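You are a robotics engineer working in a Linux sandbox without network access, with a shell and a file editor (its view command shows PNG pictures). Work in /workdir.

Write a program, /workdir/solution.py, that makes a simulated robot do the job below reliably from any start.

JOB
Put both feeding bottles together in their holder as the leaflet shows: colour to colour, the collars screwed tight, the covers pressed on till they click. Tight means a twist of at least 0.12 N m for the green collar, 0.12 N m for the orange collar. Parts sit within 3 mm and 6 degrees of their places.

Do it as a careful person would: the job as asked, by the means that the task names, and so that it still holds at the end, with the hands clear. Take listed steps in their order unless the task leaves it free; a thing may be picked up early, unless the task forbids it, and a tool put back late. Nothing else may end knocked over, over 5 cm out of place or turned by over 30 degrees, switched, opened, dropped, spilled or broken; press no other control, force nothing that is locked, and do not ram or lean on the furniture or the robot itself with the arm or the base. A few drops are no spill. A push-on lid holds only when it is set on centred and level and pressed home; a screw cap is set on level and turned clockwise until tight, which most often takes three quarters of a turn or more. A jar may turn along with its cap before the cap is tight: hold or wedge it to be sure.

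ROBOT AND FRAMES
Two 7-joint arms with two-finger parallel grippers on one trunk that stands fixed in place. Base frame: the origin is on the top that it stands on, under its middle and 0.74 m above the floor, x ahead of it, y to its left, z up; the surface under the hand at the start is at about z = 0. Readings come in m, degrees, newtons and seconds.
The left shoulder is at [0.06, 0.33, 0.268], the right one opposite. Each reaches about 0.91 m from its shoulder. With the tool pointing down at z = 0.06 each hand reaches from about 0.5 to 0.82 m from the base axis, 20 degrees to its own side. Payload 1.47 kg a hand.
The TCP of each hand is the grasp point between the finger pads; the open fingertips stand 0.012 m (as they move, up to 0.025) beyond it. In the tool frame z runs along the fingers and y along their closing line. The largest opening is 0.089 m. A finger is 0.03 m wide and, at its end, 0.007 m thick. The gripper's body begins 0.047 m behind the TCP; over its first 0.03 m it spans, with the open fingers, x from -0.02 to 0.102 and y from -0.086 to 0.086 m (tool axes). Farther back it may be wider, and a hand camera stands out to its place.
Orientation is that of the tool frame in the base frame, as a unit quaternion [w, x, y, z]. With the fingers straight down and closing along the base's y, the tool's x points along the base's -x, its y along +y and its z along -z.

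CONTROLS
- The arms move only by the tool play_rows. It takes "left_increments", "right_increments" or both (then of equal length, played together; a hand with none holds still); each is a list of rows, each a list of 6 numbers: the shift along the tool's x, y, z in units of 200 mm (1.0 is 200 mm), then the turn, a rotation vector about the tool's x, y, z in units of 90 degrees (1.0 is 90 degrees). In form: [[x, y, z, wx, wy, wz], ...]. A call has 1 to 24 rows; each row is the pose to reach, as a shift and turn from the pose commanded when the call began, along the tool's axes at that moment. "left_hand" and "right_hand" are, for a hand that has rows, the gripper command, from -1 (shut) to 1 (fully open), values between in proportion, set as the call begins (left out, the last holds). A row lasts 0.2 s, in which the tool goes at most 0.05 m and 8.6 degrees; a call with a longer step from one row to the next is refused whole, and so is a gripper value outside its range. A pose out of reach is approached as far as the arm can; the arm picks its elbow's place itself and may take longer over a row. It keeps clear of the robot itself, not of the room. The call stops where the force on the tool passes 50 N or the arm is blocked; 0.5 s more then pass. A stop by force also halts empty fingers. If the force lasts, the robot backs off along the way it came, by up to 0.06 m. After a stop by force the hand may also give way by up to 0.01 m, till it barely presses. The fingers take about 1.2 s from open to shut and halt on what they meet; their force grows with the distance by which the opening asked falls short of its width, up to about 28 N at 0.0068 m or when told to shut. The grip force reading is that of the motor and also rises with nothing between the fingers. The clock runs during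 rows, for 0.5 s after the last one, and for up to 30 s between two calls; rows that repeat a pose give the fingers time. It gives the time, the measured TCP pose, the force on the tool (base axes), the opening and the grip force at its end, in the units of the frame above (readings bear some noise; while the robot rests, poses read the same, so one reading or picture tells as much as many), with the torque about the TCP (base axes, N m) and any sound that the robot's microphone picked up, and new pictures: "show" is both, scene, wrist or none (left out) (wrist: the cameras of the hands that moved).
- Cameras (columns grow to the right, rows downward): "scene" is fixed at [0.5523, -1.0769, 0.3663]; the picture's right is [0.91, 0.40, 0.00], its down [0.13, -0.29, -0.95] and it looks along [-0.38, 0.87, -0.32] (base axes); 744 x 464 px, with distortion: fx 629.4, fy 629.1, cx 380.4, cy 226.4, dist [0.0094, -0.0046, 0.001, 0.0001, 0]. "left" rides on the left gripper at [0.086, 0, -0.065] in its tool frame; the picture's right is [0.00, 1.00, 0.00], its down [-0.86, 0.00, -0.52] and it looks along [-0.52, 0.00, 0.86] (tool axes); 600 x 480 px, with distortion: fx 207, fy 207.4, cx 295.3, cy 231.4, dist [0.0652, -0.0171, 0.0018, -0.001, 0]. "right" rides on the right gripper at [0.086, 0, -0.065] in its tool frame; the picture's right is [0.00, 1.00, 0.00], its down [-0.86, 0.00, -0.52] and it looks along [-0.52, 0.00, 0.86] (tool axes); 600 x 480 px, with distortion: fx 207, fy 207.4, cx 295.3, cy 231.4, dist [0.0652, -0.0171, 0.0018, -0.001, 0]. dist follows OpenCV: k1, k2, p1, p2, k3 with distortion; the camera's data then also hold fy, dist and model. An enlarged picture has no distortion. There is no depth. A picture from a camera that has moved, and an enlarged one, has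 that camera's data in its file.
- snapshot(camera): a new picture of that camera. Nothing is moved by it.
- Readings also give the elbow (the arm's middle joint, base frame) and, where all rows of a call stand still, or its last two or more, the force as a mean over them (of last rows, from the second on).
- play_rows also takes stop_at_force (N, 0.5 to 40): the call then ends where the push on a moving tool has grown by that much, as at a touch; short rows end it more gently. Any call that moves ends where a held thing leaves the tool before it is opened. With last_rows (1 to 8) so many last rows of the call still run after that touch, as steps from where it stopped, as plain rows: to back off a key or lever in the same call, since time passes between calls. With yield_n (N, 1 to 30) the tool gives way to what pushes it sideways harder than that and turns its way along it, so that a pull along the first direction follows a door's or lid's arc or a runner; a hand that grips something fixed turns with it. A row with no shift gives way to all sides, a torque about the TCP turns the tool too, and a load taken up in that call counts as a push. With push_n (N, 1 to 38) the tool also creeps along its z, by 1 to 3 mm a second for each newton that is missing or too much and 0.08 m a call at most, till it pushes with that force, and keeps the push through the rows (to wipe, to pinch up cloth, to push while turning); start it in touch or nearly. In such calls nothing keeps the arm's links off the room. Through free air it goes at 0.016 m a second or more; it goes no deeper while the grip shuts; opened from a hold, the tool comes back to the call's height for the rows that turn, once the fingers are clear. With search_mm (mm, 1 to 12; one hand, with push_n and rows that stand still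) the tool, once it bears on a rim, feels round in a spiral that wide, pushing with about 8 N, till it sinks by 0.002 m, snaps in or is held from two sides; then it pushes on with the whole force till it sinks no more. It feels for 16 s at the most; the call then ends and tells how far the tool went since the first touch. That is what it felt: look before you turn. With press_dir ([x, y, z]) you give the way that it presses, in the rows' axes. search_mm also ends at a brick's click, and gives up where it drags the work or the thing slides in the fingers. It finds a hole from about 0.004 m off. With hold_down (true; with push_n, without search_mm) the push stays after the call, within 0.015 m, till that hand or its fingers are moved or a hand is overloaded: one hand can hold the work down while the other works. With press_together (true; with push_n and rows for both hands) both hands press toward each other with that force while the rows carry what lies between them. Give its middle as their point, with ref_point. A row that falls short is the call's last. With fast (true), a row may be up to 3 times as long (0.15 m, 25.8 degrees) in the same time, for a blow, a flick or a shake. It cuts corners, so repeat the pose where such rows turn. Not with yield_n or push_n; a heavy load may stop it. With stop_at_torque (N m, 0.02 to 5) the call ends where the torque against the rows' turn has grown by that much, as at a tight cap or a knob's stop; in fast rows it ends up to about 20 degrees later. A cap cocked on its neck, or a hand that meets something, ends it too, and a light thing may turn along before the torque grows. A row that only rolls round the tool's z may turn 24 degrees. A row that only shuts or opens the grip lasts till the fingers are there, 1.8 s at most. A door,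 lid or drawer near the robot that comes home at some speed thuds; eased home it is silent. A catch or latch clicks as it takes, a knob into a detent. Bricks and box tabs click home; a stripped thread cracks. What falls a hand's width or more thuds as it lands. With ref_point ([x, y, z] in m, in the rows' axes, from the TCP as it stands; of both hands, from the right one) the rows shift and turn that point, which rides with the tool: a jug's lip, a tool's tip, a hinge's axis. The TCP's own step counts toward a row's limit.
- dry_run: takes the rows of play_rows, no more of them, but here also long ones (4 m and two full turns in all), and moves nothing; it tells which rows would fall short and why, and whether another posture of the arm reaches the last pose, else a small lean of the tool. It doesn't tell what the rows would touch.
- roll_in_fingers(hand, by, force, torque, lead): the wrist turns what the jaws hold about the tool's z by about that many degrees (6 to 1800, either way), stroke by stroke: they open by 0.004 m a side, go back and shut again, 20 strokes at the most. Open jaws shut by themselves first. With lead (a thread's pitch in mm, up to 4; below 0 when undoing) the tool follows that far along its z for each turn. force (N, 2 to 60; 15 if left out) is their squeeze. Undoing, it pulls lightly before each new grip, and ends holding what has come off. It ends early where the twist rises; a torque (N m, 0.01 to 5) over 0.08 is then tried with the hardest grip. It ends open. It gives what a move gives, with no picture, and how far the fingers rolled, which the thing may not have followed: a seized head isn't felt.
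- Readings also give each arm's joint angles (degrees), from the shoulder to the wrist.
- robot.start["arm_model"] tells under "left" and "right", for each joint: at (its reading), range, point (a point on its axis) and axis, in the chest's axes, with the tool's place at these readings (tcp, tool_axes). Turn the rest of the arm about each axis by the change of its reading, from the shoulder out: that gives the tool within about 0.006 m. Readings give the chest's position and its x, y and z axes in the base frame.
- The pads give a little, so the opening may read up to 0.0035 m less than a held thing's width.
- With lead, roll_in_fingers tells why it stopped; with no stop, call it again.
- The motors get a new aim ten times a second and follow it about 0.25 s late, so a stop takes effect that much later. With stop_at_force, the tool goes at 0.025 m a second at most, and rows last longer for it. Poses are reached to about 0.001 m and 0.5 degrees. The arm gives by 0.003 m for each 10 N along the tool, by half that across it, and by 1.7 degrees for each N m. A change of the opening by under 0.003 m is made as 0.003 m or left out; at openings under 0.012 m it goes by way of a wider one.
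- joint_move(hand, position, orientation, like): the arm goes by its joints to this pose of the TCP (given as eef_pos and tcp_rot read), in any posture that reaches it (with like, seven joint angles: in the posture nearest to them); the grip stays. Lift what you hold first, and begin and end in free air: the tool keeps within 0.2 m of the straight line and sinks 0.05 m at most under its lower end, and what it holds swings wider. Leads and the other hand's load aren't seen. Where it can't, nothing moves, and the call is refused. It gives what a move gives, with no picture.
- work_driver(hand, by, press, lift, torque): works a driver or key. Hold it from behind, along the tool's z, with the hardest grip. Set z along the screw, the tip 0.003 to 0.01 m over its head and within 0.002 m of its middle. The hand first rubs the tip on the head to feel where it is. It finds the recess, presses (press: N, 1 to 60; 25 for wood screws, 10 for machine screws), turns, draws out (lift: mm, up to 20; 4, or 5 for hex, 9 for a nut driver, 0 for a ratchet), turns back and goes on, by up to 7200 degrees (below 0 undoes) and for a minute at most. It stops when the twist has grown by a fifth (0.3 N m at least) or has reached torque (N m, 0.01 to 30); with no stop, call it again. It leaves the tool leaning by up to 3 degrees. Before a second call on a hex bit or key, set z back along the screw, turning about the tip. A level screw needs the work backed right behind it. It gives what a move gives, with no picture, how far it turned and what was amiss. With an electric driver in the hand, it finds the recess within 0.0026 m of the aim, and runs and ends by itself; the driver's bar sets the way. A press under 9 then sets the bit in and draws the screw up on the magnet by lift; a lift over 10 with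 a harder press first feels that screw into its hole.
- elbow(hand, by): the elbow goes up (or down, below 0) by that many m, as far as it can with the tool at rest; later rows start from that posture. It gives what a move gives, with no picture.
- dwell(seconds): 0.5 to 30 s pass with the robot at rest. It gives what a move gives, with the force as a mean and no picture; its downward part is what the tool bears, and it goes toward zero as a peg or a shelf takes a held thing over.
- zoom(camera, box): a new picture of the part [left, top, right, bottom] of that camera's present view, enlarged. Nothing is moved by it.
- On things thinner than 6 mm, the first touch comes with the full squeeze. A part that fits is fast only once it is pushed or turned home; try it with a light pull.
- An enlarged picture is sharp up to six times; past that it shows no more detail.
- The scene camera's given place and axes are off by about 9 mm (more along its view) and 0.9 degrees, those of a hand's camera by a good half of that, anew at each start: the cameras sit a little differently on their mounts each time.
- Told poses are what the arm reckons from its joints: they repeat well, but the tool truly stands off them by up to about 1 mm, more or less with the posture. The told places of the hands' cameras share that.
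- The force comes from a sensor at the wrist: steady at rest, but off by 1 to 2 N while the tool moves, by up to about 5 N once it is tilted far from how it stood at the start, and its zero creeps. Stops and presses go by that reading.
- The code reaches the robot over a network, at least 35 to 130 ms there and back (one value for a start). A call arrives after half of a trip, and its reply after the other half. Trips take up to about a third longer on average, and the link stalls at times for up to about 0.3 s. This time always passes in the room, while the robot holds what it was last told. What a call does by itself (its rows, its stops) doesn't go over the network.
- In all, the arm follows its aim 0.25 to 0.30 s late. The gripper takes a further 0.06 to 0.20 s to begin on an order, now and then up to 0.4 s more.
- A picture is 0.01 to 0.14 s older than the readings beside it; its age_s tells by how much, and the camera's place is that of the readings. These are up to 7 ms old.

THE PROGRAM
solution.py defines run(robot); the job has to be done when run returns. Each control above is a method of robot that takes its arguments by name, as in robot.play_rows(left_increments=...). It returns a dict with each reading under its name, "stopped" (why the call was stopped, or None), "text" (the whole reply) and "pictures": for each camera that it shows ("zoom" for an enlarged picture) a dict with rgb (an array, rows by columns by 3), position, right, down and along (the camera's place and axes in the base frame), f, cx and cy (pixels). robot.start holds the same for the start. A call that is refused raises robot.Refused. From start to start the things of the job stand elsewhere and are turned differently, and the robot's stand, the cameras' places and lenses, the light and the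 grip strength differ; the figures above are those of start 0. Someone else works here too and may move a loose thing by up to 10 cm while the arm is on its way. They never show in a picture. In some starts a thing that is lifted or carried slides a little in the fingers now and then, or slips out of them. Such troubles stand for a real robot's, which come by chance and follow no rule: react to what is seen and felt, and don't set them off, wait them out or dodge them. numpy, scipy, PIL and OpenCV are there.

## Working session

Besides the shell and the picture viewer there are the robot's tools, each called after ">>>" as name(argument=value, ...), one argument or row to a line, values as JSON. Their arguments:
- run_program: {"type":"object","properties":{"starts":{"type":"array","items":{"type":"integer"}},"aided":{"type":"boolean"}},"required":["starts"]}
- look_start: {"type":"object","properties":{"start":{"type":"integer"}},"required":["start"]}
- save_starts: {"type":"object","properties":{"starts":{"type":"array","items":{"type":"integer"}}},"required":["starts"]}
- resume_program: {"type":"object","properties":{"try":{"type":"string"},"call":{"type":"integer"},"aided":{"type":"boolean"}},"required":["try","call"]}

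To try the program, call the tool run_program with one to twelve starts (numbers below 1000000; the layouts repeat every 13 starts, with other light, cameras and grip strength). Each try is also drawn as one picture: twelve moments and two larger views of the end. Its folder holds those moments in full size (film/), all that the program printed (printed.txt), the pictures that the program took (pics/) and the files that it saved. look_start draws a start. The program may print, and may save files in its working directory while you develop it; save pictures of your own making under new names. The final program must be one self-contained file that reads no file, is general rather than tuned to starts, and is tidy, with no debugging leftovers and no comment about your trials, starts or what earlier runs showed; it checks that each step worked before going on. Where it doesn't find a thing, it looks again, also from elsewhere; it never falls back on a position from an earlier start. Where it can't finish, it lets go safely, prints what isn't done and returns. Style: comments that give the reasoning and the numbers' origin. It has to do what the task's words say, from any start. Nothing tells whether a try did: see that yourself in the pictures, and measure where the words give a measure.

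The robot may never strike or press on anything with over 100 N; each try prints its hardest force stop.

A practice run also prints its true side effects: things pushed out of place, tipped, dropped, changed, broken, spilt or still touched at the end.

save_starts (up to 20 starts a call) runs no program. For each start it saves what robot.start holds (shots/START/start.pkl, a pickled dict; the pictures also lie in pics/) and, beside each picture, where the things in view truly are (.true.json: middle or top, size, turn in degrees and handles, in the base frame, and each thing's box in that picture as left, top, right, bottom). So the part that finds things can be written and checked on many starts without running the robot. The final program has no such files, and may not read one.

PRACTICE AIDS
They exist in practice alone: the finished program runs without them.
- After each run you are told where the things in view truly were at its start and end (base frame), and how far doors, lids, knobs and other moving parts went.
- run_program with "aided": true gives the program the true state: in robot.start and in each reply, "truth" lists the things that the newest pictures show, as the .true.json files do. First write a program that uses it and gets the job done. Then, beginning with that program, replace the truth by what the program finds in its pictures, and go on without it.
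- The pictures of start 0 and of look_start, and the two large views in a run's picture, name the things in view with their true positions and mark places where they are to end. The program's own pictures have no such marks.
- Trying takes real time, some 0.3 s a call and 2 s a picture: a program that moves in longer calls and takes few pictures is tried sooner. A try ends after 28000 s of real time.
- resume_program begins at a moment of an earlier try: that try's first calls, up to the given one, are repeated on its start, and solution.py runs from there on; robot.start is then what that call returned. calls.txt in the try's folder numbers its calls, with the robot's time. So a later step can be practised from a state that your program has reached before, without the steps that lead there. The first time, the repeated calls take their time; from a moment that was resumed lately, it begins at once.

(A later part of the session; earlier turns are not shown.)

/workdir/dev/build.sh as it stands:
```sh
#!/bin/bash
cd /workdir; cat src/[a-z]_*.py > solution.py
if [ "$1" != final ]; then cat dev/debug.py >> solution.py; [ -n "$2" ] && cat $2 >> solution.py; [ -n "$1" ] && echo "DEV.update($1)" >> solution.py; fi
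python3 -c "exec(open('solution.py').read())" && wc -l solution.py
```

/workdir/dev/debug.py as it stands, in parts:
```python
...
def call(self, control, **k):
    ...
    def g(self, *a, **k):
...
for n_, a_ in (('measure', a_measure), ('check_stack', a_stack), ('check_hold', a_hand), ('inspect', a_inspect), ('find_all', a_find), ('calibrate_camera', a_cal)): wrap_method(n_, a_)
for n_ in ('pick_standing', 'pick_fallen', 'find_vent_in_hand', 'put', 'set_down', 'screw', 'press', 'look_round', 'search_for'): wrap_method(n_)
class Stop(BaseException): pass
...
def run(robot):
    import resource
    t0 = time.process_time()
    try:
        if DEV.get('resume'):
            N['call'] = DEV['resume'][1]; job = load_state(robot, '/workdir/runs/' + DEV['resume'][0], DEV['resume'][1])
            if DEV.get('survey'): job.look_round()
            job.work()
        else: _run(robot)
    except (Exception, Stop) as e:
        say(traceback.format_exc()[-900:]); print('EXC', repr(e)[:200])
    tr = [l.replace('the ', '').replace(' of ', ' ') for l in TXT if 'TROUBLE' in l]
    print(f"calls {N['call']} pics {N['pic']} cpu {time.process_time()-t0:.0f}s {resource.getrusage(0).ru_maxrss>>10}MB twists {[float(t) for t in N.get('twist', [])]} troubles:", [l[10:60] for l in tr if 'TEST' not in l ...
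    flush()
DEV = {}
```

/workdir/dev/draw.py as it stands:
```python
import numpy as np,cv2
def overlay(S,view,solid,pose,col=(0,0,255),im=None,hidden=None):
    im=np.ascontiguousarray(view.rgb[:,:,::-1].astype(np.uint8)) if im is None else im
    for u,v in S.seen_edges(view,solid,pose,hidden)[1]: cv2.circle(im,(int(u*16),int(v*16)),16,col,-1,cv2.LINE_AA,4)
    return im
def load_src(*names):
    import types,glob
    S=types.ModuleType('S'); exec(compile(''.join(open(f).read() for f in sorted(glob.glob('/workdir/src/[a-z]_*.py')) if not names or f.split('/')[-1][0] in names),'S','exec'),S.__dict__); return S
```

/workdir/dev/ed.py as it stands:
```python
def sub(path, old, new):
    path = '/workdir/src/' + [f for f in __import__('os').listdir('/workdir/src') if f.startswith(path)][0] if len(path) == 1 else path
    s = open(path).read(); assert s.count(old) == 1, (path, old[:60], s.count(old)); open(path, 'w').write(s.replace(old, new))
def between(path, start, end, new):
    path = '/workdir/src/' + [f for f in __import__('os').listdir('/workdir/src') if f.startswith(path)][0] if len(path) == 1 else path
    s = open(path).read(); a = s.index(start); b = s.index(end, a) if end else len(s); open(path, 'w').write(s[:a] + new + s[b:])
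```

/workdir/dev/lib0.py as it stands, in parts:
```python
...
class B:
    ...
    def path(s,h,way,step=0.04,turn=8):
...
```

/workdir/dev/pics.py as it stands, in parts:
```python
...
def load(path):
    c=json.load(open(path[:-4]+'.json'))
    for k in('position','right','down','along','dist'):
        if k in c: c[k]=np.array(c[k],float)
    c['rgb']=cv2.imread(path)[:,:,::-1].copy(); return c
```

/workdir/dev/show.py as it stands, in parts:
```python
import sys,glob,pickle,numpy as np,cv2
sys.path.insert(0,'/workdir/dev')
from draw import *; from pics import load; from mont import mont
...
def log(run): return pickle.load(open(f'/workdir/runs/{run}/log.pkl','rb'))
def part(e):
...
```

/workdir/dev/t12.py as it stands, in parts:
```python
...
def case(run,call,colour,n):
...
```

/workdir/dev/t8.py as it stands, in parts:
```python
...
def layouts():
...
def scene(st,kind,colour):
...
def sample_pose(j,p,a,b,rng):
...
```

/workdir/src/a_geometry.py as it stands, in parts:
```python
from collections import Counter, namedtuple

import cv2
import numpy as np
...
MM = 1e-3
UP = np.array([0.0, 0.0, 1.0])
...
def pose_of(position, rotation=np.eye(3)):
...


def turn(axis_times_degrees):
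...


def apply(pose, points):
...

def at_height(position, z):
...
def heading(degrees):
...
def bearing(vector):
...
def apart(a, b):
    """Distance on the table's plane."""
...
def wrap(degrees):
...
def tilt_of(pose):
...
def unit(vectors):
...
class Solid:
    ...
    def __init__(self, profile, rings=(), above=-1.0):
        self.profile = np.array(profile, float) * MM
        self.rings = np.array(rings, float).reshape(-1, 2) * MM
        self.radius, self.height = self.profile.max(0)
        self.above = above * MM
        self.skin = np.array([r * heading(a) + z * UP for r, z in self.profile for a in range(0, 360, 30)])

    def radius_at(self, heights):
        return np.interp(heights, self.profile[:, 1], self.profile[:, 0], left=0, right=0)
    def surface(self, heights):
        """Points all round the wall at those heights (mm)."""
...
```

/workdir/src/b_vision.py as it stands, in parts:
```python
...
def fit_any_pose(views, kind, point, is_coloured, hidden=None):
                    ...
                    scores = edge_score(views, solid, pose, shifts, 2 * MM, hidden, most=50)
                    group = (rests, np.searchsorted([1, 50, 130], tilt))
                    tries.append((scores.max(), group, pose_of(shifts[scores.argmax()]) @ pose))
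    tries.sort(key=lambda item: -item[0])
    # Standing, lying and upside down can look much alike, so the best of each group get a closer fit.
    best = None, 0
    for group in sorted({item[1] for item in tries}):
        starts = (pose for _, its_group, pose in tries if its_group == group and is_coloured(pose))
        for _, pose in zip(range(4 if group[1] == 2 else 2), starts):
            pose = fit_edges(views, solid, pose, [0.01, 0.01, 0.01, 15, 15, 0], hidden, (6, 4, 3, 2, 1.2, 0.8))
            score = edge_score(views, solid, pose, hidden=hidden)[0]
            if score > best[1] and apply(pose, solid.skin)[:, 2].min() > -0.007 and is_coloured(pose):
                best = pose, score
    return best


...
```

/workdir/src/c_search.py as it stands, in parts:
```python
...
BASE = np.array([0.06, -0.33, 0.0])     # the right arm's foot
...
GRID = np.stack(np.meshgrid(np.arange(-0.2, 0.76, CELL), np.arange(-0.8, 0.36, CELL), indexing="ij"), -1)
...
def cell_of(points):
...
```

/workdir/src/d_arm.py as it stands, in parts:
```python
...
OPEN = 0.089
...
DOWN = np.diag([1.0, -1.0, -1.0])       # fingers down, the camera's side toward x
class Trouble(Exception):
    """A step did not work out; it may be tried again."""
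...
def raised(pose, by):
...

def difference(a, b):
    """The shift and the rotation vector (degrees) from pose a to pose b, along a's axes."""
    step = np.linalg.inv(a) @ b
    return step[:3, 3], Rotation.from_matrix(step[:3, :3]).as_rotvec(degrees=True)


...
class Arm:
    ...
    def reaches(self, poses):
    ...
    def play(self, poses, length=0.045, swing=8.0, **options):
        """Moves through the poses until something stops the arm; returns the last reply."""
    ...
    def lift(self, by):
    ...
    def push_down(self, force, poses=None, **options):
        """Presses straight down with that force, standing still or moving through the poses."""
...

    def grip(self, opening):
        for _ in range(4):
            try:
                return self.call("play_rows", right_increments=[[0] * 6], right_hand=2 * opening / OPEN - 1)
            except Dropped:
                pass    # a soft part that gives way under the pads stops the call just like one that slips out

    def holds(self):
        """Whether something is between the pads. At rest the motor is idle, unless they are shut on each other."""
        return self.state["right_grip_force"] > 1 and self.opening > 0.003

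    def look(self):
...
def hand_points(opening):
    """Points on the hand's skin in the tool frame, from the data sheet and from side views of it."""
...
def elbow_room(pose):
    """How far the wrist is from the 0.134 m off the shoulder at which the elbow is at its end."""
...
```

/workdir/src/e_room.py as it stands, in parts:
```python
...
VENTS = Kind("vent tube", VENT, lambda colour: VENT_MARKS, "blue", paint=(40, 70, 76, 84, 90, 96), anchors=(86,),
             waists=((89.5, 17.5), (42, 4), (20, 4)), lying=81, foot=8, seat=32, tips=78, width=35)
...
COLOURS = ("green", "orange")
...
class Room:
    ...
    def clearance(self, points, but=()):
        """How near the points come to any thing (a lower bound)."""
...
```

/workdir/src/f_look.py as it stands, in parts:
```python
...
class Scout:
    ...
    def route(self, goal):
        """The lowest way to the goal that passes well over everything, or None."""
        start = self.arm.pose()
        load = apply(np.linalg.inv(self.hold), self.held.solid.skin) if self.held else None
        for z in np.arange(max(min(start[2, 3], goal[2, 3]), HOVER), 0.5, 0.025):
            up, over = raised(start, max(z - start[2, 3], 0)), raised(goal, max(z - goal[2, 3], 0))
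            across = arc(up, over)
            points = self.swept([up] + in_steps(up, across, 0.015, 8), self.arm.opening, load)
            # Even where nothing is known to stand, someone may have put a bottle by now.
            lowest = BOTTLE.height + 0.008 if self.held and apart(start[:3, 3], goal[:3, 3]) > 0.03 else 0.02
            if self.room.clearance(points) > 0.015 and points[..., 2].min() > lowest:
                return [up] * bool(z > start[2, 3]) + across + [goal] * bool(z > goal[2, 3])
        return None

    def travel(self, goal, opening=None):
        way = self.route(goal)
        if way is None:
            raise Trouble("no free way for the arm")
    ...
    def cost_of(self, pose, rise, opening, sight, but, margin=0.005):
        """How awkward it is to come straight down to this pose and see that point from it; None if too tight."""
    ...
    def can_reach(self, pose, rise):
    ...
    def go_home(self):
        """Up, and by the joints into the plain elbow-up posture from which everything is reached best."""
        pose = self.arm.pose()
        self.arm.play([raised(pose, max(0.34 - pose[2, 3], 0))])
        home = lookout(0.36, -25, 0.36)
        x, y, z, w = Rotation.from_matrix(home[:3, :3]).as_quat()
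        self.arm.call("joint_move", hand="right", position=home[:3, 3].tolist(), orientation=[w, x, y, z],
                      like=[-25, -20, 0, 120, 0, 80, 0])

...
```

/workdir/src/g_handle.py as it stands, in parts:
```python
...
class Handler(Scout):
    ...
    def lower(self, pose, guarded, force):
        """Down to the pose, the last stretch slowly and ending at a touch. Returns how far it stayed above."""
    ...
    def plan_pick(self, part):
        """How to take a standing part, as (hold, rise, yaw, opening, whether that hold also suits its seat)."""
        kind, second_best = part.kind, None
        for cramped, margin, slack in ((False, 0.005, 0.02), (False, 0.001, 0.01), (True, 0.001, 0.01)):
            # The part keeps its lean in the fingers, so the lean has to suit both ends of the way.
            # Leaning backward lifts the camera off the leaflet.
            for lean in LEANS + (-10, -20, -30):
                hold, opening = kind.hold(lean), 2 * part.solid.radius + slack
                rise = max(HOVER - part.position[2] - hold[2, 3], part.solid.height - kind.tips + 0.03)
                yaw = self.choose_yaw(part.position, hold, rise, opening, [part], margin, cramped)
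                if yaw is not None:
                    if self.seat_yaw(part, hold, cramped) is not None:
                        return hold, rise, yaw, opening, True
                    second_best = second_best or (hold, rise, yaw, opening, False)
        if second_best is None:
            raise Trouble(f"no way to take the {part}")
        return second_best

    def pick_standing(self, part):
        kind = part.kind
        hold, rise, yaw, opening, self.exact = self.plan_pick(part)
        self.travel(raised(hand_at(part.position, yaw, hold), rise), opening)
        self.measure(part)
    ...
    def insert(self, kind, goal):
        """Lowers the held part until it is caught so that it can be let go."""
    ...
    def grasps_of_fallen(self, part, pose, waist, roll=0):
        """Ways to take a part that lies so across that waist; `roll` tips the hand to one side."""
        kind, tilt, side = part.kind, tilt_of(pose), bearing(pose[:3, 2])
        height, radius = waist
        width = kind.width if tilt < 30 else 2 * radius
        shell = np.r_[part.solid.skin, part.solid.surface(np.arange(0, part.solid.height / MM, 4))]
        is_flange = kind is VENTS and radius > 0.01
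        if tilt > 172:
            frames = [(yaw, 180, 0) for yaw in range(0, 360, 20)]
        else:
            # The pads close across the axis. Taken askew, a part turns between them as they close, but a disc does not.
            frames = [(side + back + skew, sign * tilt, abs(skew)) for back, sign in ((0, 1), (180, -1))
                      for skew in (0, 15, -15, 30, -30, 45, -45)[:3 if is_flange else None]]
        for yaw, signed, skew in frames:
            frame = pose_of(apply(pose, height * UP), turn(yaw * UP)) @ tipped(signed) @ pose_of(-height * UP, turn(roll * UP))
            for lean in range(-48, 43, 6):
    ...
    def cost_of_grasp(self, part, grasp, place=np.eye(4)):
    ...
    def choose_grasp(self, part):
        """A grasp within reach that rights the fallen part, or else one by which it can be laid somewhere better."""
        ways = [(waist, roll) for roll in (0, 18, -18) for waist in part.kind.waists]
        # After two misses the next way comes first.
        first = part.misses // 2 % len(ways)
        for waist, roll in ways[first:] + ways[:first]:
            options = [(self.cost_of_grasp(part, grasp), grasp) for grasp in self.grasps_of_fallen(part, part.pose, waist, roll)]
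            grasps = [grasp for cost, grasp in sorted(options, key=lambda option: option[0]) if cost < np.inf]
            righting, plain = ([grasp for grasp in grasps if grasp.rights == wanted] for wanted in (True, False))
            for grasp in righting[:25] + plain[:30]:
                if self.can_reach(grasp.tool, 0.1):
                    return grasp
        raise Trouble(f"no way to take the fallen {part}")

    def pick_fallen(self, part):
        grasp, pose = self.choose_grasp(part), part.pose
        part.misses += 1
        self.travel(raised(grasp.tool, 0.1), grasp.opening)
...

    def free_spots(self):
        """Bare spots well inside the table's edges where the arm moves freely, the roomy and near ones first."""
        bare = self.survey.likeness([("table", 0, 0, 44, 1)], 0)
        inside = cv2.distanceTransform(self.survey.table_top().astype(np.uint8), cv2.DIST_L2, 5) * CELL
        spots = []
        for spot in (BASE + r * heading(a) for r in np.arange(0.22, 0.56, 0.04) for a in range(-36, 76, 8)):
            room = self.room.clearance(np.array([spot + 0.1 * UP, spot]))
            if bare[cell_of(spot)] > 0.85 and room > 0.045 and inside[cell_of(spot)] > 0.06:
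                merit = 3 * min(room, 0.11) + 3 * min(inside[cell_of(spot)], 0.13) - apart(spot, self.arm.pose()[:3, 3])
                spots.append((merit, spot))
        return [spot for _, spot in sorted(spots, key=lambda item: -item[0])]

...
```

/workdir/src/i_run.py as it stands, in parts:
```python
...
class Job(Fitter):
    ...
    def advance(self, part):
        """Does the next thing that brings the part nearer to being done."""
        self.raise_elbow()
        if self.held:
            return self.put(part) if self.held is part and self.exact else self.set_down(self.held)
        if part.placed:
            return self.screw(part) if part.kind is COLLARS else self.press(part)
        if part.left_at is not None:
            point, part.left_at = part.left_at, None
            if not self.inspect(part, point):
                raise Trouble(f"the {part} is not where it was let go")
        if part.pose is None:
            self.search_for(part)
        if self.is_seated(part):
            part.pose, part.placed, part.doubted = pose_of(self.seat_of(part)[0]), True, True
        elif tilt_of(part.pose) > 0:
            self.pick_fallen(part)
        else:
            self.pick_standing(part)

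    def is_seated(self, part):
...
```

```bash
cd /workdir; grep -A22 "TROUBLE the fingers met" runs/030_start68/log.txt | grep -vE "\[[0-9]+, 1.0\]" | cut -c1-190; grep -B6 -A3 "#438 t=633" runs/030_start75/log.txt | cut -c1-170;  grep -A12 "#577 t=754" runs/030_start76/log.txt | cut -c1-250; grep -h "elbow" runs/030_start76/calls.txt | head -3; grep -c elbow runs/030_start*/calls.txt
```

```text
  TROUBLE the fingers met something at the green collar
    #356 t=440.0 [] p=[  31.6 -152.8   32.5] tw=-0 ln=9.7 F=[0.6, 0.4, 2.5] T=0.03 w=67.3 g=0.1 e=545  
look_round  #356
    #357 t=442.0 [7] p=[  31.5 -154.1  338.8] tw=-0 ln=9.4 F=[0.2, 0.4, 0.3] T=0.0 w=66.9 g=0.0 e=483  
    #358 t=444.7 [] p=[ 386.6 -482.1  359.8] tw=0 ln=0.2 F=[0.3, 0.0, -0.1] T=0.01 w=66.9 g=0.0 e=559  
  found ['socg [179, -254]', 'soco [261, -328]', 'colo [387, -591]', 'covg [162, -49]', 'covo [477, -512]'] missing ['green collar']
search_for green collar #368
    #369 dry: : row 13 (row 13: the arm would meet the robot's body; short by 0.008 m and 84.0 degrees; another posture of the arm rea
    #370 dry: : row 11, 12, 13 (row 11: the arm would meet the robot's body; short by 0.005 m and 55.0 degrees; another posture of the
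  inspect green collar pics[98, 99] at [   4. -192.   10.] -> mid [  -1.4 -200.4   11.5] tilt 1 to -57 s=0.70 4s true [  -1. -200.   11.] tilt 0
pick_standing green collar #376
    #379 t=472.1 [6, 0.5] p=[  -1.5 -198.4  150.3] tw=1 ln=19.8 F=[-0.1, 0.6, -0.2] T=0.0 w=66.9 g=0.1 e=405  
  measure green collar pic100 moved=[0.1 0.1] score=0.67 err=[-0.3 -0.3  0. ] tilt=0
    #381 t=474.2 [4] p=[  -2.  -199.4   58.3] tw=-0 ln=20.5 F=[-0.5, 1.0, 0.1] T=0.01 w=66.9 g=0.0 e=525  
    #382 t=476.0 [6, 6] p=[  -2.2 -198.6   30. ] tw=-0 ln=19.9 F=[-0.1, 0.4, 0.1] T=0.01 w=66.9 g=0.0 e=547  
  measure green collar pic101 moved=[ 0.6 -0.6] score=0.60 err=[ 0.3 -0.9  0. ] tilt=0
    #430 t=626.5 [11, 0.56] p=[174.8  -2.  150.8] tw=-0 ln=0.3 F=[0.1, 0.3, -0.2] T=0.0 w=69.6 g=0.1 e=559  
  measure green cover pic102 moved=[ 1.8 -0.1] score=0.66 err=[ 0.4 -1.6  0. ] tilt=0
    #432 t=628.0 [4] p=[176.5  -0.7  78.8] tw=1 ln=0.4 F=[0.4, 1.1, -0.3] T=0.01 w=69.6 g=0.0 e=564  
    #433 t=630.9 [11, 6] p=[176.6  -1.7  26.5] tw=-0 ln=0.1 F=[0.9, 0.4, 0.0] T=0.0 w=69.6 g=0.1 e=558  
  measure green cover pic103 moved=[2.2 0.6] score=0.47 err=[ 2.6 -1.   0. ] tilt=0
    #435 t=632.3 [1, 0.02] p=[176.4  -1.7  26.4] tw=-0 ln=0.2 F=[0.1, 0.1, 1.0] T=0.01 w=44.4 g=20.9 e=558  
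    #438 t=633.2 DROP at p=[177.2  -2.   46. ] w=45.1 heard=None
  TROUBLE the part slipped out of the fingers
    #439 t=635.2 [] p=[177.1  -2.   46. ] tw=0 ln=0.1 F=[0.0, 0.4, -0.5] T=-0.01 w=44.8 g=0.1 e=562  
look_round  #439
    #577 t=754.2 [7] p=[ 120.5 -240.5   47.2] tw=15 ln=45.3 F=[-0.1, 1.1, 0.0] T=-0.06 w=50.4 g=15.1 e=527 ["right hand out of reach, approached as far as the arm can: row 1 (row 1: the arm would meet the robot's body; "] 
    #578 t=756.5 [] p=[ 385.4 -482.9  359.9] tw=-0 ln=0.1 F=[0.1, -0.4, -0.1] T=-0.02 w=49.9 g=13.5 e=559  
    #579 t=757.9 [4] p=[ 405.5 -490.2  299.9] tw=-0 ln=0.2 F=[-0.1, -0.4, 0.1] T=-0.01 w=49.9 g=14.4 e=562  
    #581 t=761.6 [15] p=[ 218.4 -101.5  298. ] tw=0 ln=0.3 F=[0.0, -0.5, -0.1] T=-0.02 w=49.9 g=13.7 e=506  
    #583 t=763.9 [8] p=[  59.8 -110.2  240.5] tw=-0 ln=0.1 F=[0.0, -0.8, -0.1] T=-0.01 w=49.9 g=14.0 e=431  
    #585 t=766.1 [8] p=[ -67.7 -176.4  220.1] tw=0 ln=0.2 F=[0.1, -0.1, 0.1] T=-0.01 w=49.9 g=13.4 e=367  
    #587 t=771.2 [18] p=[ 349.1 -249.8  299.1] tw=-0 ln=0.3 F=[0.0, -0.2, -0.1] T=-0.01 w=49.9 g=14.5 e=533  
  found ['socg [222, -239]', 'soco [267, -341]', 'covo [463, -384]'] missing ['green cover']
set_down green cover #588
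    #590 t=777.0 [12] p=[ 345.9 -500.1   86.3] tw=63 ln=56.1 F=[-1.8, 0.1, 0.2] T=-0.14 w=49.9 g=13.3 e=450  
    #591 t=780.4 [13, 4] p=[ 346.9 -498.1   28.2] tw=62 ln=56.5 F=[-1.9, 0.1, 0.3] T=-0.14 w=49.7 g=13.0 e=422 ['stopped in row 13 (right hand): the force on the tool changed by as much as was asked; the commanded pose now '] 
    #592 t=781.6 [1, 0.75] p=[ 346.9 -498.1   28.2] tw=62 ln=56.5 F=[-1.9, 0.1, 0.2] T=-0.15 w=77.5 g=0.0 e=422  
    #593 t=783.2 [5] p=[ 345.7 -498.2  127.6] tw=62 ln=56.3 F=[-2.1, -0.2, 0.1] T=-0.13 w=77.5 g=0.1 e=460  
73 104.0 s elbow
80 119.2 s elbow
106 158.0 s elbow
runs/030_start68/calls.txt:15
runs/030_start69/calls.txt:5
runs/030_start70/calls.txt:10
runs/030_start71/calls.txt:13
runs/030_start72/calls.txt:13
runs/030_start74/calls.txt:2
runs/030_start75/calls.txt:12
runs/030_start76/calls.txt:16
runs/030_start77/calls.txt:3
```

```bash
cd /workdir; python3 - <<'E'
import glob,re,numpy as np,collections
D=collections.defaultdict(list)
for f in sorted(glob.glob('runs/02[6-9]*/log.txt')+glob.glob('runs/030*/log.txt')):
    prev=None
    for l in open(f):
        m=re.match(r'  measure (.*) pic(\d+) moved=\[(.*?)\] score=([\d.-]+) err=\[(.*?)\]',l)
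        if m:
            k=[w for w in('vent','teat','collar','cover','bottle') if w in m[1]][0]; n=int(m[2])
            if prev==(k,n-1): D[k].append((np.hypot(*map(float,m[3].split())),float(m[4]),f.split('/')[1],n))
            prev=(k,n)
for k,v in D.items():
    a=np.array([x[:2] for x in v]); print(k,len(v),'moved pct',np.percentile(a[:,0],[50,90,100]).round(1),'score pct',np.percentile(a[:,1],[0,10,50]).round(2),[(round(float(x[0]),1),*x[1:]) for x in sorted(v)[::-1][:3]])
E
python3 dev/show.py 2 0.9 030_start75 102 103
```

```text
bottle 105 moved pct [0.3 0.7 8.8] score pct [0.06 0.62 0.67] [(8.8, 0.11, '029_start72', 44), (8.2, 0.06, '029_start72', 77), (7.8, 0.09, '029_start72', 103)]
vent 86 moved pct [0.3 0.6 0.9] score pct [0.32 0.47 0.51] [(0.9, 0.48, '029_start68', 48), (0.9, 0.48, '028_start65', 25), (0.8, 0.54, '030_start74', 37)]
teat 92 moved pct [0.4 0.8 1.7] score pct [0.52 0.59 0.68] [(1.7, 0.64, '030_start75', 81), (1.5, 0.57, '030_start75', 47), (1.4, 0.76, '030_start75', 53)]
collar 83 moved pct [0.4 0.7 1.6] score pct [0.55 0.6  0.68] [(1.6, 0.6, '027_start57', 65), (1.6, 0.64, '030_start75', 87), (1.0, 0.65, '028_start53', 67)]
cover 72 moved pct [0.7 1.4 6.1] score pct [0.07 0.53 0.62] [(6.1, 0.07, '027_start52', 83), (2.8, 0.56, '030_start75', 113), (2.3, 0.47, '030_start75', 103)]
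```

View /workdir/out/m1.png

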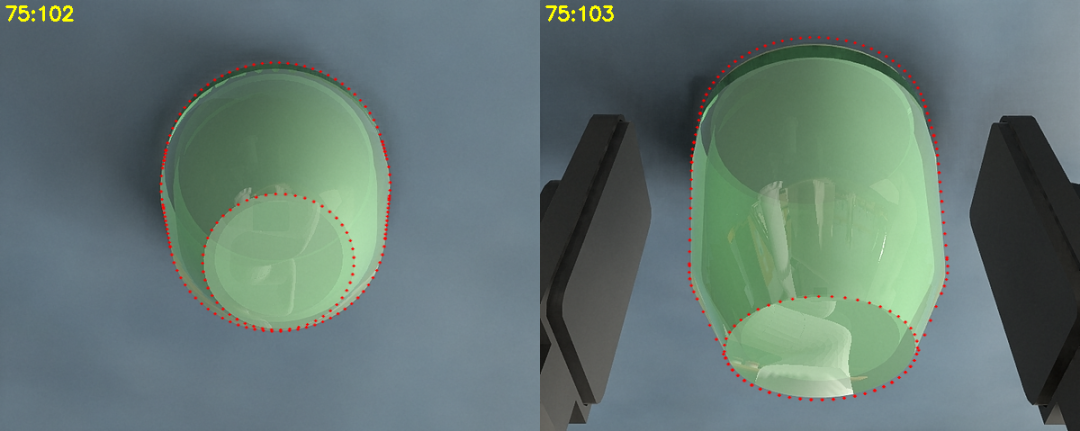

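```bash
cd /workdir; python3 - <<'E'
import sys; sys.path.insert(0,'dev')
from ed import *
between('d','    def grip(self, opening):','    def holds(self):','''    def grip(self, opening):
        """Gives the order until the fingers are there or have closed on something: now and then they begin late."""
        for _ in range(4):
            try:
                self.call("play_rows", right_increments=[[0] * 6], right_hand=2 * opening / OPEN - 1)
            except Dropped:
                continue    # a soft part that gives way under the pads stops the call just like one that slips out
            if abs(self.opening - opening) < 0.004 or self.holds() and self.opening > opening:
                return

''')
sub('f','''        pose = self.arm.pose()
        self.arm.play([raised(pose, max(0.34 - pose[2, 3], 0))])
''','''        # Right beside its foot the arm cannot rise straight, and first backs out along the fingers.
        starts = [self.arm.pose() @ pose_of(-back * UP) for back in (0, 0.04, 0.08)]
        start = next((pose for pose in starts if pose[2, 3] > 0.18 or self.arm.reaches([pose, at_least(pose, 0.18)])),
                     starts[0])
        self.arm.play([start, at_least(start, 0.34)])
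''')
sub('d','def difference(a, b):','''def at_least(pose, height):
    return raised(pose, max(height - pose[2, 3], 0))


def difference(a, b):''')
sub('f','up, over = raised(start, max(z - start[2, 3], 0)), raised(goal, max(z - goal[2, 3], 0))','up, over = at_least(start, z), at_least(goal, z)')
# shell of a solid
sub('a','''        self.skin = np.array([r * heading(a) + z * UP for r, z in self.profile for a in range(0, 360, 30)])
''','''        self.skin = np.array([r * heading(a) + z * UP for r, z in self.profile for a in range(0, 360, 30)])
        self.shell = np.r_[self.skin, self.surface(np.arange(0, self.height / MM, 4))]      # the same, closer set
''')
sub('g','''        shell = np.r_[part.solid.skin, part.solid.surface(np.arange(0, part.solid.height / MM, 4))]
        is_flange = kind is VENTS and radius > 0.01
''','''        shell, is_flange = part.solid.shell, kind is VENTS and radius > 0.01
''')
sub('g','''        if second_best is None:
            raise Trouble(f"no way to take the {part}")
        return second_best

    def pick_standing(self, part):
        kind = part.kind
        hold, rise, yaw, opening, self.exact = self.plan_pick(part)
''','''        return second_best

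    def pick_standing(self, part, plan):
        kind = part.kind
        hold, rise, yaw, opening, self.exact = plan
''')
sub('g','whether that hold also suits its seat)."""','whether that hold also suits its seat), or None."""')
sub('g','''        raise Trouble(f"no way to take the fallen {part}")

    def pick_fallen(self, part):
        grasp, pose = self.choose_grasp(part), part.pose
''','''        return None

    def pick_fallen(self, part, grasp):
        pose = part.pose
''')
sub('g','''    def free_spots(self):''','''    def choose_drag(self, part, top):
        """The shut hand's pose on the part's top and a shift that draws the part into the open, or None."""
        shell = apply(part.pose, part.solid.shell)
        shell, inside = shell[shell[:, 2] > 0.012], self.survey.table_top()     # the rest rides over the 8 mm plates
        shifts = []
        for shift in (0.04 * heading(angle) for angle in range(0, 360, 15)):
            free = [self.room.clearance(shell + share * shift, [part]) for share in (0.25, 0.5, 0.75, 1)]
            if min(free) > -0.003 and inside[cell_of(top + 2 * shift)]:
                room = min(self.room.clearance(at_height(top + shift, 0.03), [part]), apart(top + shift, BASE) - 0.13)
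                shifts.append((room, shift))
        hands = []
        for yaw, lean, roll in product(range(0, 360, 15), range(-20, 41, 10), range(-40, 41, 20)):
            turned = pose_of(np.zeros(3), turn(yaw * UP) @ turn([roll, lean, 0]) @ DOWN)
            tips = apply(turned, hand_points(0)[:12])
            tool = pose_of(top - tips[tips[:, 2] < tips[:, 2].min() + MM].mean(0)) @ turned
            cost = self.cost_of(tool, 0.1, 0, top, [part], 0.002)
            hands += [] if cost is None else [(cost + np.hypot(lean, roll) / 30, tool)]
        for _, shift in sorted(shifts, key=lambda item: -item[0])[:8]:
            free = (tool for _, tool in sorted(hands, key=lambda item: item[0])
                    if all(self.cost_of(pose_of(share * shift) @ tool, 0.1, 0, top, [part], 0.002) for share in (0.5, 1)))
            for tool in islice(free, 12):
                if self.can_reach(tool, 0.1) and self.can_reach(pose_of(shift) @ tool, 0.1):
                    return tool, shift
        return None

    def drag_out(self, part):
        """Where the fingers cannot get round a part, their rubber tips press on its top and draw it along."""
        shell = apply(part.pose, part.solid.shell)
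        top = shell[shell[:, 2] > shell[:, 2].max() - MM].mean(0)
        # Drawn by a higher top than that, a part would only fall over.
        drag = self.choose_drag(part, top) if top[2] < 0.075 else None
        if drag is None:
            raise Trouble(f"no way to take the {part}")
        tool, shift = drag
        self.travel(raised(tool, 0.1), 0)
        part.left_at = apply(part.pose, part.kind.anchors[-1] * UP) + 0.75 * shift
        part.pose, part.astray = None, True
        self.lower(raised(tool, -0.004), 0.02, 3)
        self.arm.push_down(4, [pose_of(share * shift) @ self.arm.pose() for share in np.linspace(-0.3, 1, 16).clip(0)])
        self.arm.lift(0.1)

    def free_spots(self):''')
sub('a','from collections import Counter, namedtuple\n','from collections import Counter, namedtuple\nfrom itertools import islice, product\n')
sub('b','''            for _, pose in zip(range(4 if group[1] == 2 else 2), starts):'''[4:],'''        for pose in islice(starts, 4 if group[1] == 2 else 2):''')
sub('i','''        elif tilt_of(part.pose) > 0:
            self.pick_fallen(part)
        else:
            self.pick_standing(part)
''','''        elif tilt_of(part.pose) == 0 and (plan := self.plan_pick(part)):
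            self.pick_standing(part, plan)
        elif tilt_of(part.pose) > 0 and (grasp := self.choose_grasp(part)):
            self.pick_fallen(part, grasp)
        else:
            self.drag_out(part)
''')
sub('dev/debug.py',"'find_vent_in_hand', 'put'","'drag_out', 'find_vent_in_hand', 'put'")
E
cat > dev/t13.py <<'E'
import sys; sys.path.insert(0,'/workdir/dev')
from t12 import *
class SV:
    def table_top(self): return S.GRID[...,0]>-0.02
def drag(j,p):
    j.survey=SV(); j.can_reach=lambda pose,rise:j.route(S.raised(pose,rise)) is not None and S.elbow_room(pose)>0
    sh=S.apply(p.pose,p.solid.shell); top=sh[sh[:,2]>sh[:,2].max()-.001].mean(0); t0=time.time(); d=j.choose_drag(p,top)
    if d is None: return None
    return top*1e3,d[1]*1e3,round(180-S.tilt_of(d[0])),round(S.wrap(S.bearing(d[0][:3,0])-S.bearing(top-S.BASE))),round(time.time()-t0,1),d[1]
def graspable(j,p,pose): return any(j.cost_of_grasp(p,g)<np.inf and S.elbow_room(g.tool)>0 for roll in (0,18,-18) for w in p.kind.waists for g in j.grasps_of_fallen(p,pose,w,roll))
if __name__=='__main__':
  for a in (('030_start69',172,'orange',50),('030_start74',199,'green',44)):
    j,p=case(*a); d=drag(j,p); print(d, d and graspable(j,p,S.pose_of(d[-1])@p.pose))
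  Ls=layouts(); rng=np.random.default_rng(0)
  for kind in S.STEPS:
    res=[]
    for i in range(int(sys.argv[1])):
        n=sorted(Ls)[i%len(Ls)]; j,p,a,b=scene(Ls[n],kind,S.COLOURS[rng.integers(2)]); p.pose=None; pose=sample_pose(j,p,b,b,rng); p.pose=pose; r=''
        while not graspable(j,p,p.pose):
            d=drag(j,p); r+='d' if d else 'X'
            if not d or len(r)>3: print('  ',kind.name,n,S.apply(p.pose,p.solid.height/2*S.UP)*1e3,round(S.tilt_of(p.pose)),'sockets',[j.room.parts[S.SOCKETS,c].position*1e3 for c in S.COLOURS]); break
            p.pose=S.pose_of(d[-1])@p.pose
        res.append(r)
    print(kind.name,Counter(res))
E
dev/build.sh; time timeout 500 python3 -u dev/t13.py 30
```

```text
2030 solution.py
(array([ 258., -283.,   42.]), array([39., 10.,  0.]), 20, 92, 2.1, array([0., 0., 0.])) True
(array([ 219., -294.,   43.]), array([39., 10.,  0.]), 22, 79, 1.7, array([0., 0., 0.])) False
bottle Counter({'': 27, 'd': 3})
   vent tube 4 [ 243. -312.   16.] 87 sockets [array([ 218., -241.,    0.]), array([ 286., -329.,    0.])]
vent tube Counter({'': 29, 'dddd': 1})
teat Counter({'': 25, 'd': 2, 'dd': 2, 'ddd': 1})
collar Counter({'': 28, 'd': 1, 'dd': 1})
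cover Counter({'': 26, 'd': 3, 'dd': 1})
real	5m21.581s
user	5m20.207s
sys	0m0.415s
```

```bash
cd /workdir; python3 - <<'E'
import sys; sys.path.insert(0,'dev')
from ed import *
sub('g','''        for shift in (0.04 * heading(angle) for angle in range(0, 360, 15)):
            free = [self.room.clearance(shell + share * shift, [part]) for share in (0.25, 0.5, 0.75, 1)]
            if min(free) > -0.003 and inside[cell_of(top + 2 * shift)]:
                room = min(self.room.clearance(at_height(top + shift, 0.03), [part]), apart(top + shift, BASE) - 0.13)
                shifts.append((room, shift))
''','''        for shift in (length * heading(angle) for length in (0.035, 0.06) for angle in range(0, 360, 15)):
            free = [self.room.clearance(shell + share * shift, [part]) for share in np.linspace(0.15, 1, 7)]
            if min(free) > -0.003 and inside[cell_of(top + shift + 0.04 * unit(shift))]:
                room = min(self.room.clearance(at_height(top + shift, 0.03), [part]), apart(top + shift, BASE) - 0.13)
                shifts.append((room + free[-1], shift))
''')
sub('g','np.linspace(-0.3, 1, 16).clip(0)','np.linspace(-0.3, 1, 22).clip(0)')
sub('g','for _, shift in sorted(shifts, key=lambda item: -item[0])[:8]:','for _, shift in sorted(shifts, key=lambda item: -item[0])[:12]:')
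sub('dev/debug.py','''        if DEV.get('resume'):
''','''        if isinstance(DEV.get('resume'), list):
            def at(r): return float([l for l in open(f'/workdir/runs/{r[0]}/calls.txt') if l.split()[0] == str(r[1])][0].split()[1])
            DEV['resume'] = min(DEV['resume'], key=lambda r: abs(at(r) - robot.start.get('clock', at(r))))
        if DEV.get('resume'):
''')
E
grep -E "^(159|160|170|171|172|173) " runs/030_start69/calls.txt; python3 -c "
import pickle
for r in ('030_start69','030_start74'): print(sorted(pickle.load(open(f'runs/{r}/states.pkl','rb')))[:16])"; grep -E "^(197|198|199|200) " runs/030_start74/calls.txt; grep -E "#(170|171|172) " runs/030_start69/log.txt | cut -c1-80
```

```text
159 208.8 s play_rows
160 210.9 s dwell
170 222.7 s snapshot
171 226.4 s play_rows
172 226.4 s snapshot
173 229.2 s dry_run
[31, 49, 58, 68, 84, 95, 102, 118, 127, 137, 146, 156, 172, 194, 218, 242]
[31, 91, 107, 118, 124, 142, 152, 163, 172, 183, 199, 218, 237, 256, 275, 294]
197 220.2 s snapshot
198 223.8 s play_rows
199 223.9 s snapshot
200 226.8 s dry_run
    #171 t=226.4 [15, 1.0] p=[ 383.4 -303.7  299.4] tw=0 ln=0.2 F=[0.1, 0.2, -0.
```

```bash
cd /workdir; python3 - <<'E'
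import sys; sys.path.insert(0,'dev')
from ed import *
sub('dev/debug.py',"            DEV['resume'] = min(DEV['resume'], key=lambda r: abs(at(r) - robot.start.get('clock', at(r))))","            now = robot.start.get('clock') or robot.dwell(seconds=0.5)['clock'] - 0.5\n            DEV['resume'] = min(DEV['resume'], key=lambda r: abs(at(r) - now))")
E
dev/build.sh "troubles=4, resume=[('030_start69',172),('030_start74',199)], survey=1, until=lambda j,p: p.kind is TEATS"
```

```text
2035 solution.py
```

>>> resume_program(
  try="030_start69",
  call=172,
  aided=true,
)

```text
start 69: the program ran to its end; ended at 814 s after 379 calls; force stops 0; side effects: none; picture: runs/031_start69/film.png
truly, at the start (base frame, m): bottle holder middle [0.251, -0.285, 0.017], turned -53.0 degrees; green feeding bottle middle [0.192, -0.081, 0.056], turned -45.0 degrees; vent tube middle [0.322, -0.195, 0.059], turned -45.0 degrees; teat middle [0.159, -0.15, 0.021], turned -18.0 degrees; orange feeding bottle middle [0.404, -0.364, 0.056], turned -47.0 degrees; vent tube middle [0.371, -0.244, 0.059], turned -45.0 degrees; teat middle [0.26, -0.461, 0.021], turned -79.0 degrees; green collar middle [0.012, -0.091, 0.011], turned 44.0 degrees; green teat cover middle [0.113, -0.015, 0.023], turned 34.0 degrees; orange collar middle [0.4, -0.517, 0.011], turned 15.0 degrees; orange teat cover middle [0.445, -0.428, 0.023], turned 61.0 degrees; feeding bottle leaflet middle [0.444, -0.08, 0.133], turned -50.0 degrees; drying stand middle [0.346, -0.219, 0.022], turned -45.0 degrees
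truly, at the end (base frame, m): bottle holder middle [0.251, -0.285, 0.017], turned -53.0 degrees; green feeding bottle middle [0.217, -0.241, 0.064], turned -47.0 degrees; vent tube middle [0.217, -0.242, 0.083], turned -10.0 degrees; teat middle [0.159, -0.15, 0.021], turned -18.0 degrees; orange feeding bottle middle [0.285, -0.329, 0.064], turned -131.0 degrees; vent tube middle [0.22, -0.299, 0.016], turned -56.0 degrees; teat middle [0.26, -0.461, 0.021], turned -79.0 degrees; green collar middle [0.012, -0.091, 0.011], turned 44.0 degrees; green teat cover middle [0.113, -0.015, 0.023], turned 34.0 degrees; orange collar middle [0.4, -0.517, 0.011], turned 15.0 degrees; orange teat cover middle [0.445, -0.428, 0.023], turned 61.0 degrees; drying stand middle [0.346, -0.219, 0.022], turned -45.0 degrees; feeding bottle leaflet middle [0.444, -0.08, 0.133], turned -50.0 degrees; tea set leaflet middle [0.257, 0.54, 0.133], turned 135.0 degrees
EXC Stop('clock')
calls 551 pics 67 cpu 185s 284MB twists [] troubles: ['vent tube orange bottle is not where it was let go', 'vent tube orange bottle is not where it was let go', 'vent tube orange bottle is not where it was let go', 'vent tube orange bottle is not where it was let go']
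```

>>> resume_program(
  try="030_start74",
  call=199,
  aided=true,
)

```text
start 74: the program ran to its end; ended at 819 s after 314 calls; force stops 0; side effects: wj vent green is still touched; picture: runs/032_start74/film.png
truly, at the start (base frame, m): bottle holder middle [0.221, -0.303, 0.017], turned -44.0 degrees; green feeding bottle middle [0.131, -0.085, 0.056], turned -52.0 degrees; vent tube middle [0.251, -0.194, 0.059], turned -45.0 degrees; teat middle [0.105, -0.198, 0.021], turned -56.0 degrees; orange feeding bottle middle [0.388, -0.354, 0.056], turned -68.0 degrees; vent tube middle [0.301, -0.244, 0.059], turned -45.0 degrees; teat middle [0.184, -0.399, 0.021], turned -12.0 degrees; green collar middle [-0.088, -0.279, 0.011], turned 44.0 degrees; green teat cover middle [0.019, -0.157, 0.023], turned 47.0 degrees; orange collar middle [0.334, -0.607, 0.011], turned 37.0 degrees; orange teat cover middle [0.312, -0.452, 0.023], turned 76.0 degrees; feeding bottle leaflet middle [0.408, -0.127, 0.133], turned -47.0 degrees; drying stand middle [0.276, -0.219, 0.022], turned -45.0 degrees
truly, at the end (base frame, m): bottle holder middle [0.218, -0.303, 0.017], turned -43.0 degrees; green feeding bottle middle [0.177, -0.267, 0.064], turned -144.0 degrees; vent tube middle [0.251, -0.202, 0.017], turned -156.0 degrees; teat middle [0.105, -0.198, 0.021], turned -56.0 degrees; orange feeding bottle middle [0.258, -0.341, 0.064], turned -51.0 degrees; vent tube middle [0.327, -0.231, 0.059], turned -48.0 degrees; teat middle [0.184, -0.399, 0.021], turned -12.0 degrees; green collar middle [-0.088, -0.279, 0.011], turned 44.0 degrees; green teat cover middle [0.019, -0.157, 0.023], turned 47.0 degrees; orange collar middle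 [0.334, -0.607, 0.011], turned 37.0 degrees; orange teat cover middle [0.312, -0.452, 0.023], turned 76.0 degrees; drying stand middle [0.301, -0.208, 0.022], turned -43.0 degrees; feeding bottle leaflet middle [0.41, -0.122, 0.133], turned -48.0 degrees; tea set leaflet middle [0.186, 0.54, 0.133], turned 135.0 degrees
EXC Stop('clock')
calls 513 pics 60 cpu 174s 288MB twists [] troubles: ['fingers missed vent tube green bottle', 'fingers missed vent tube green bottle', 'fingers missed vent tube green bottle']
```

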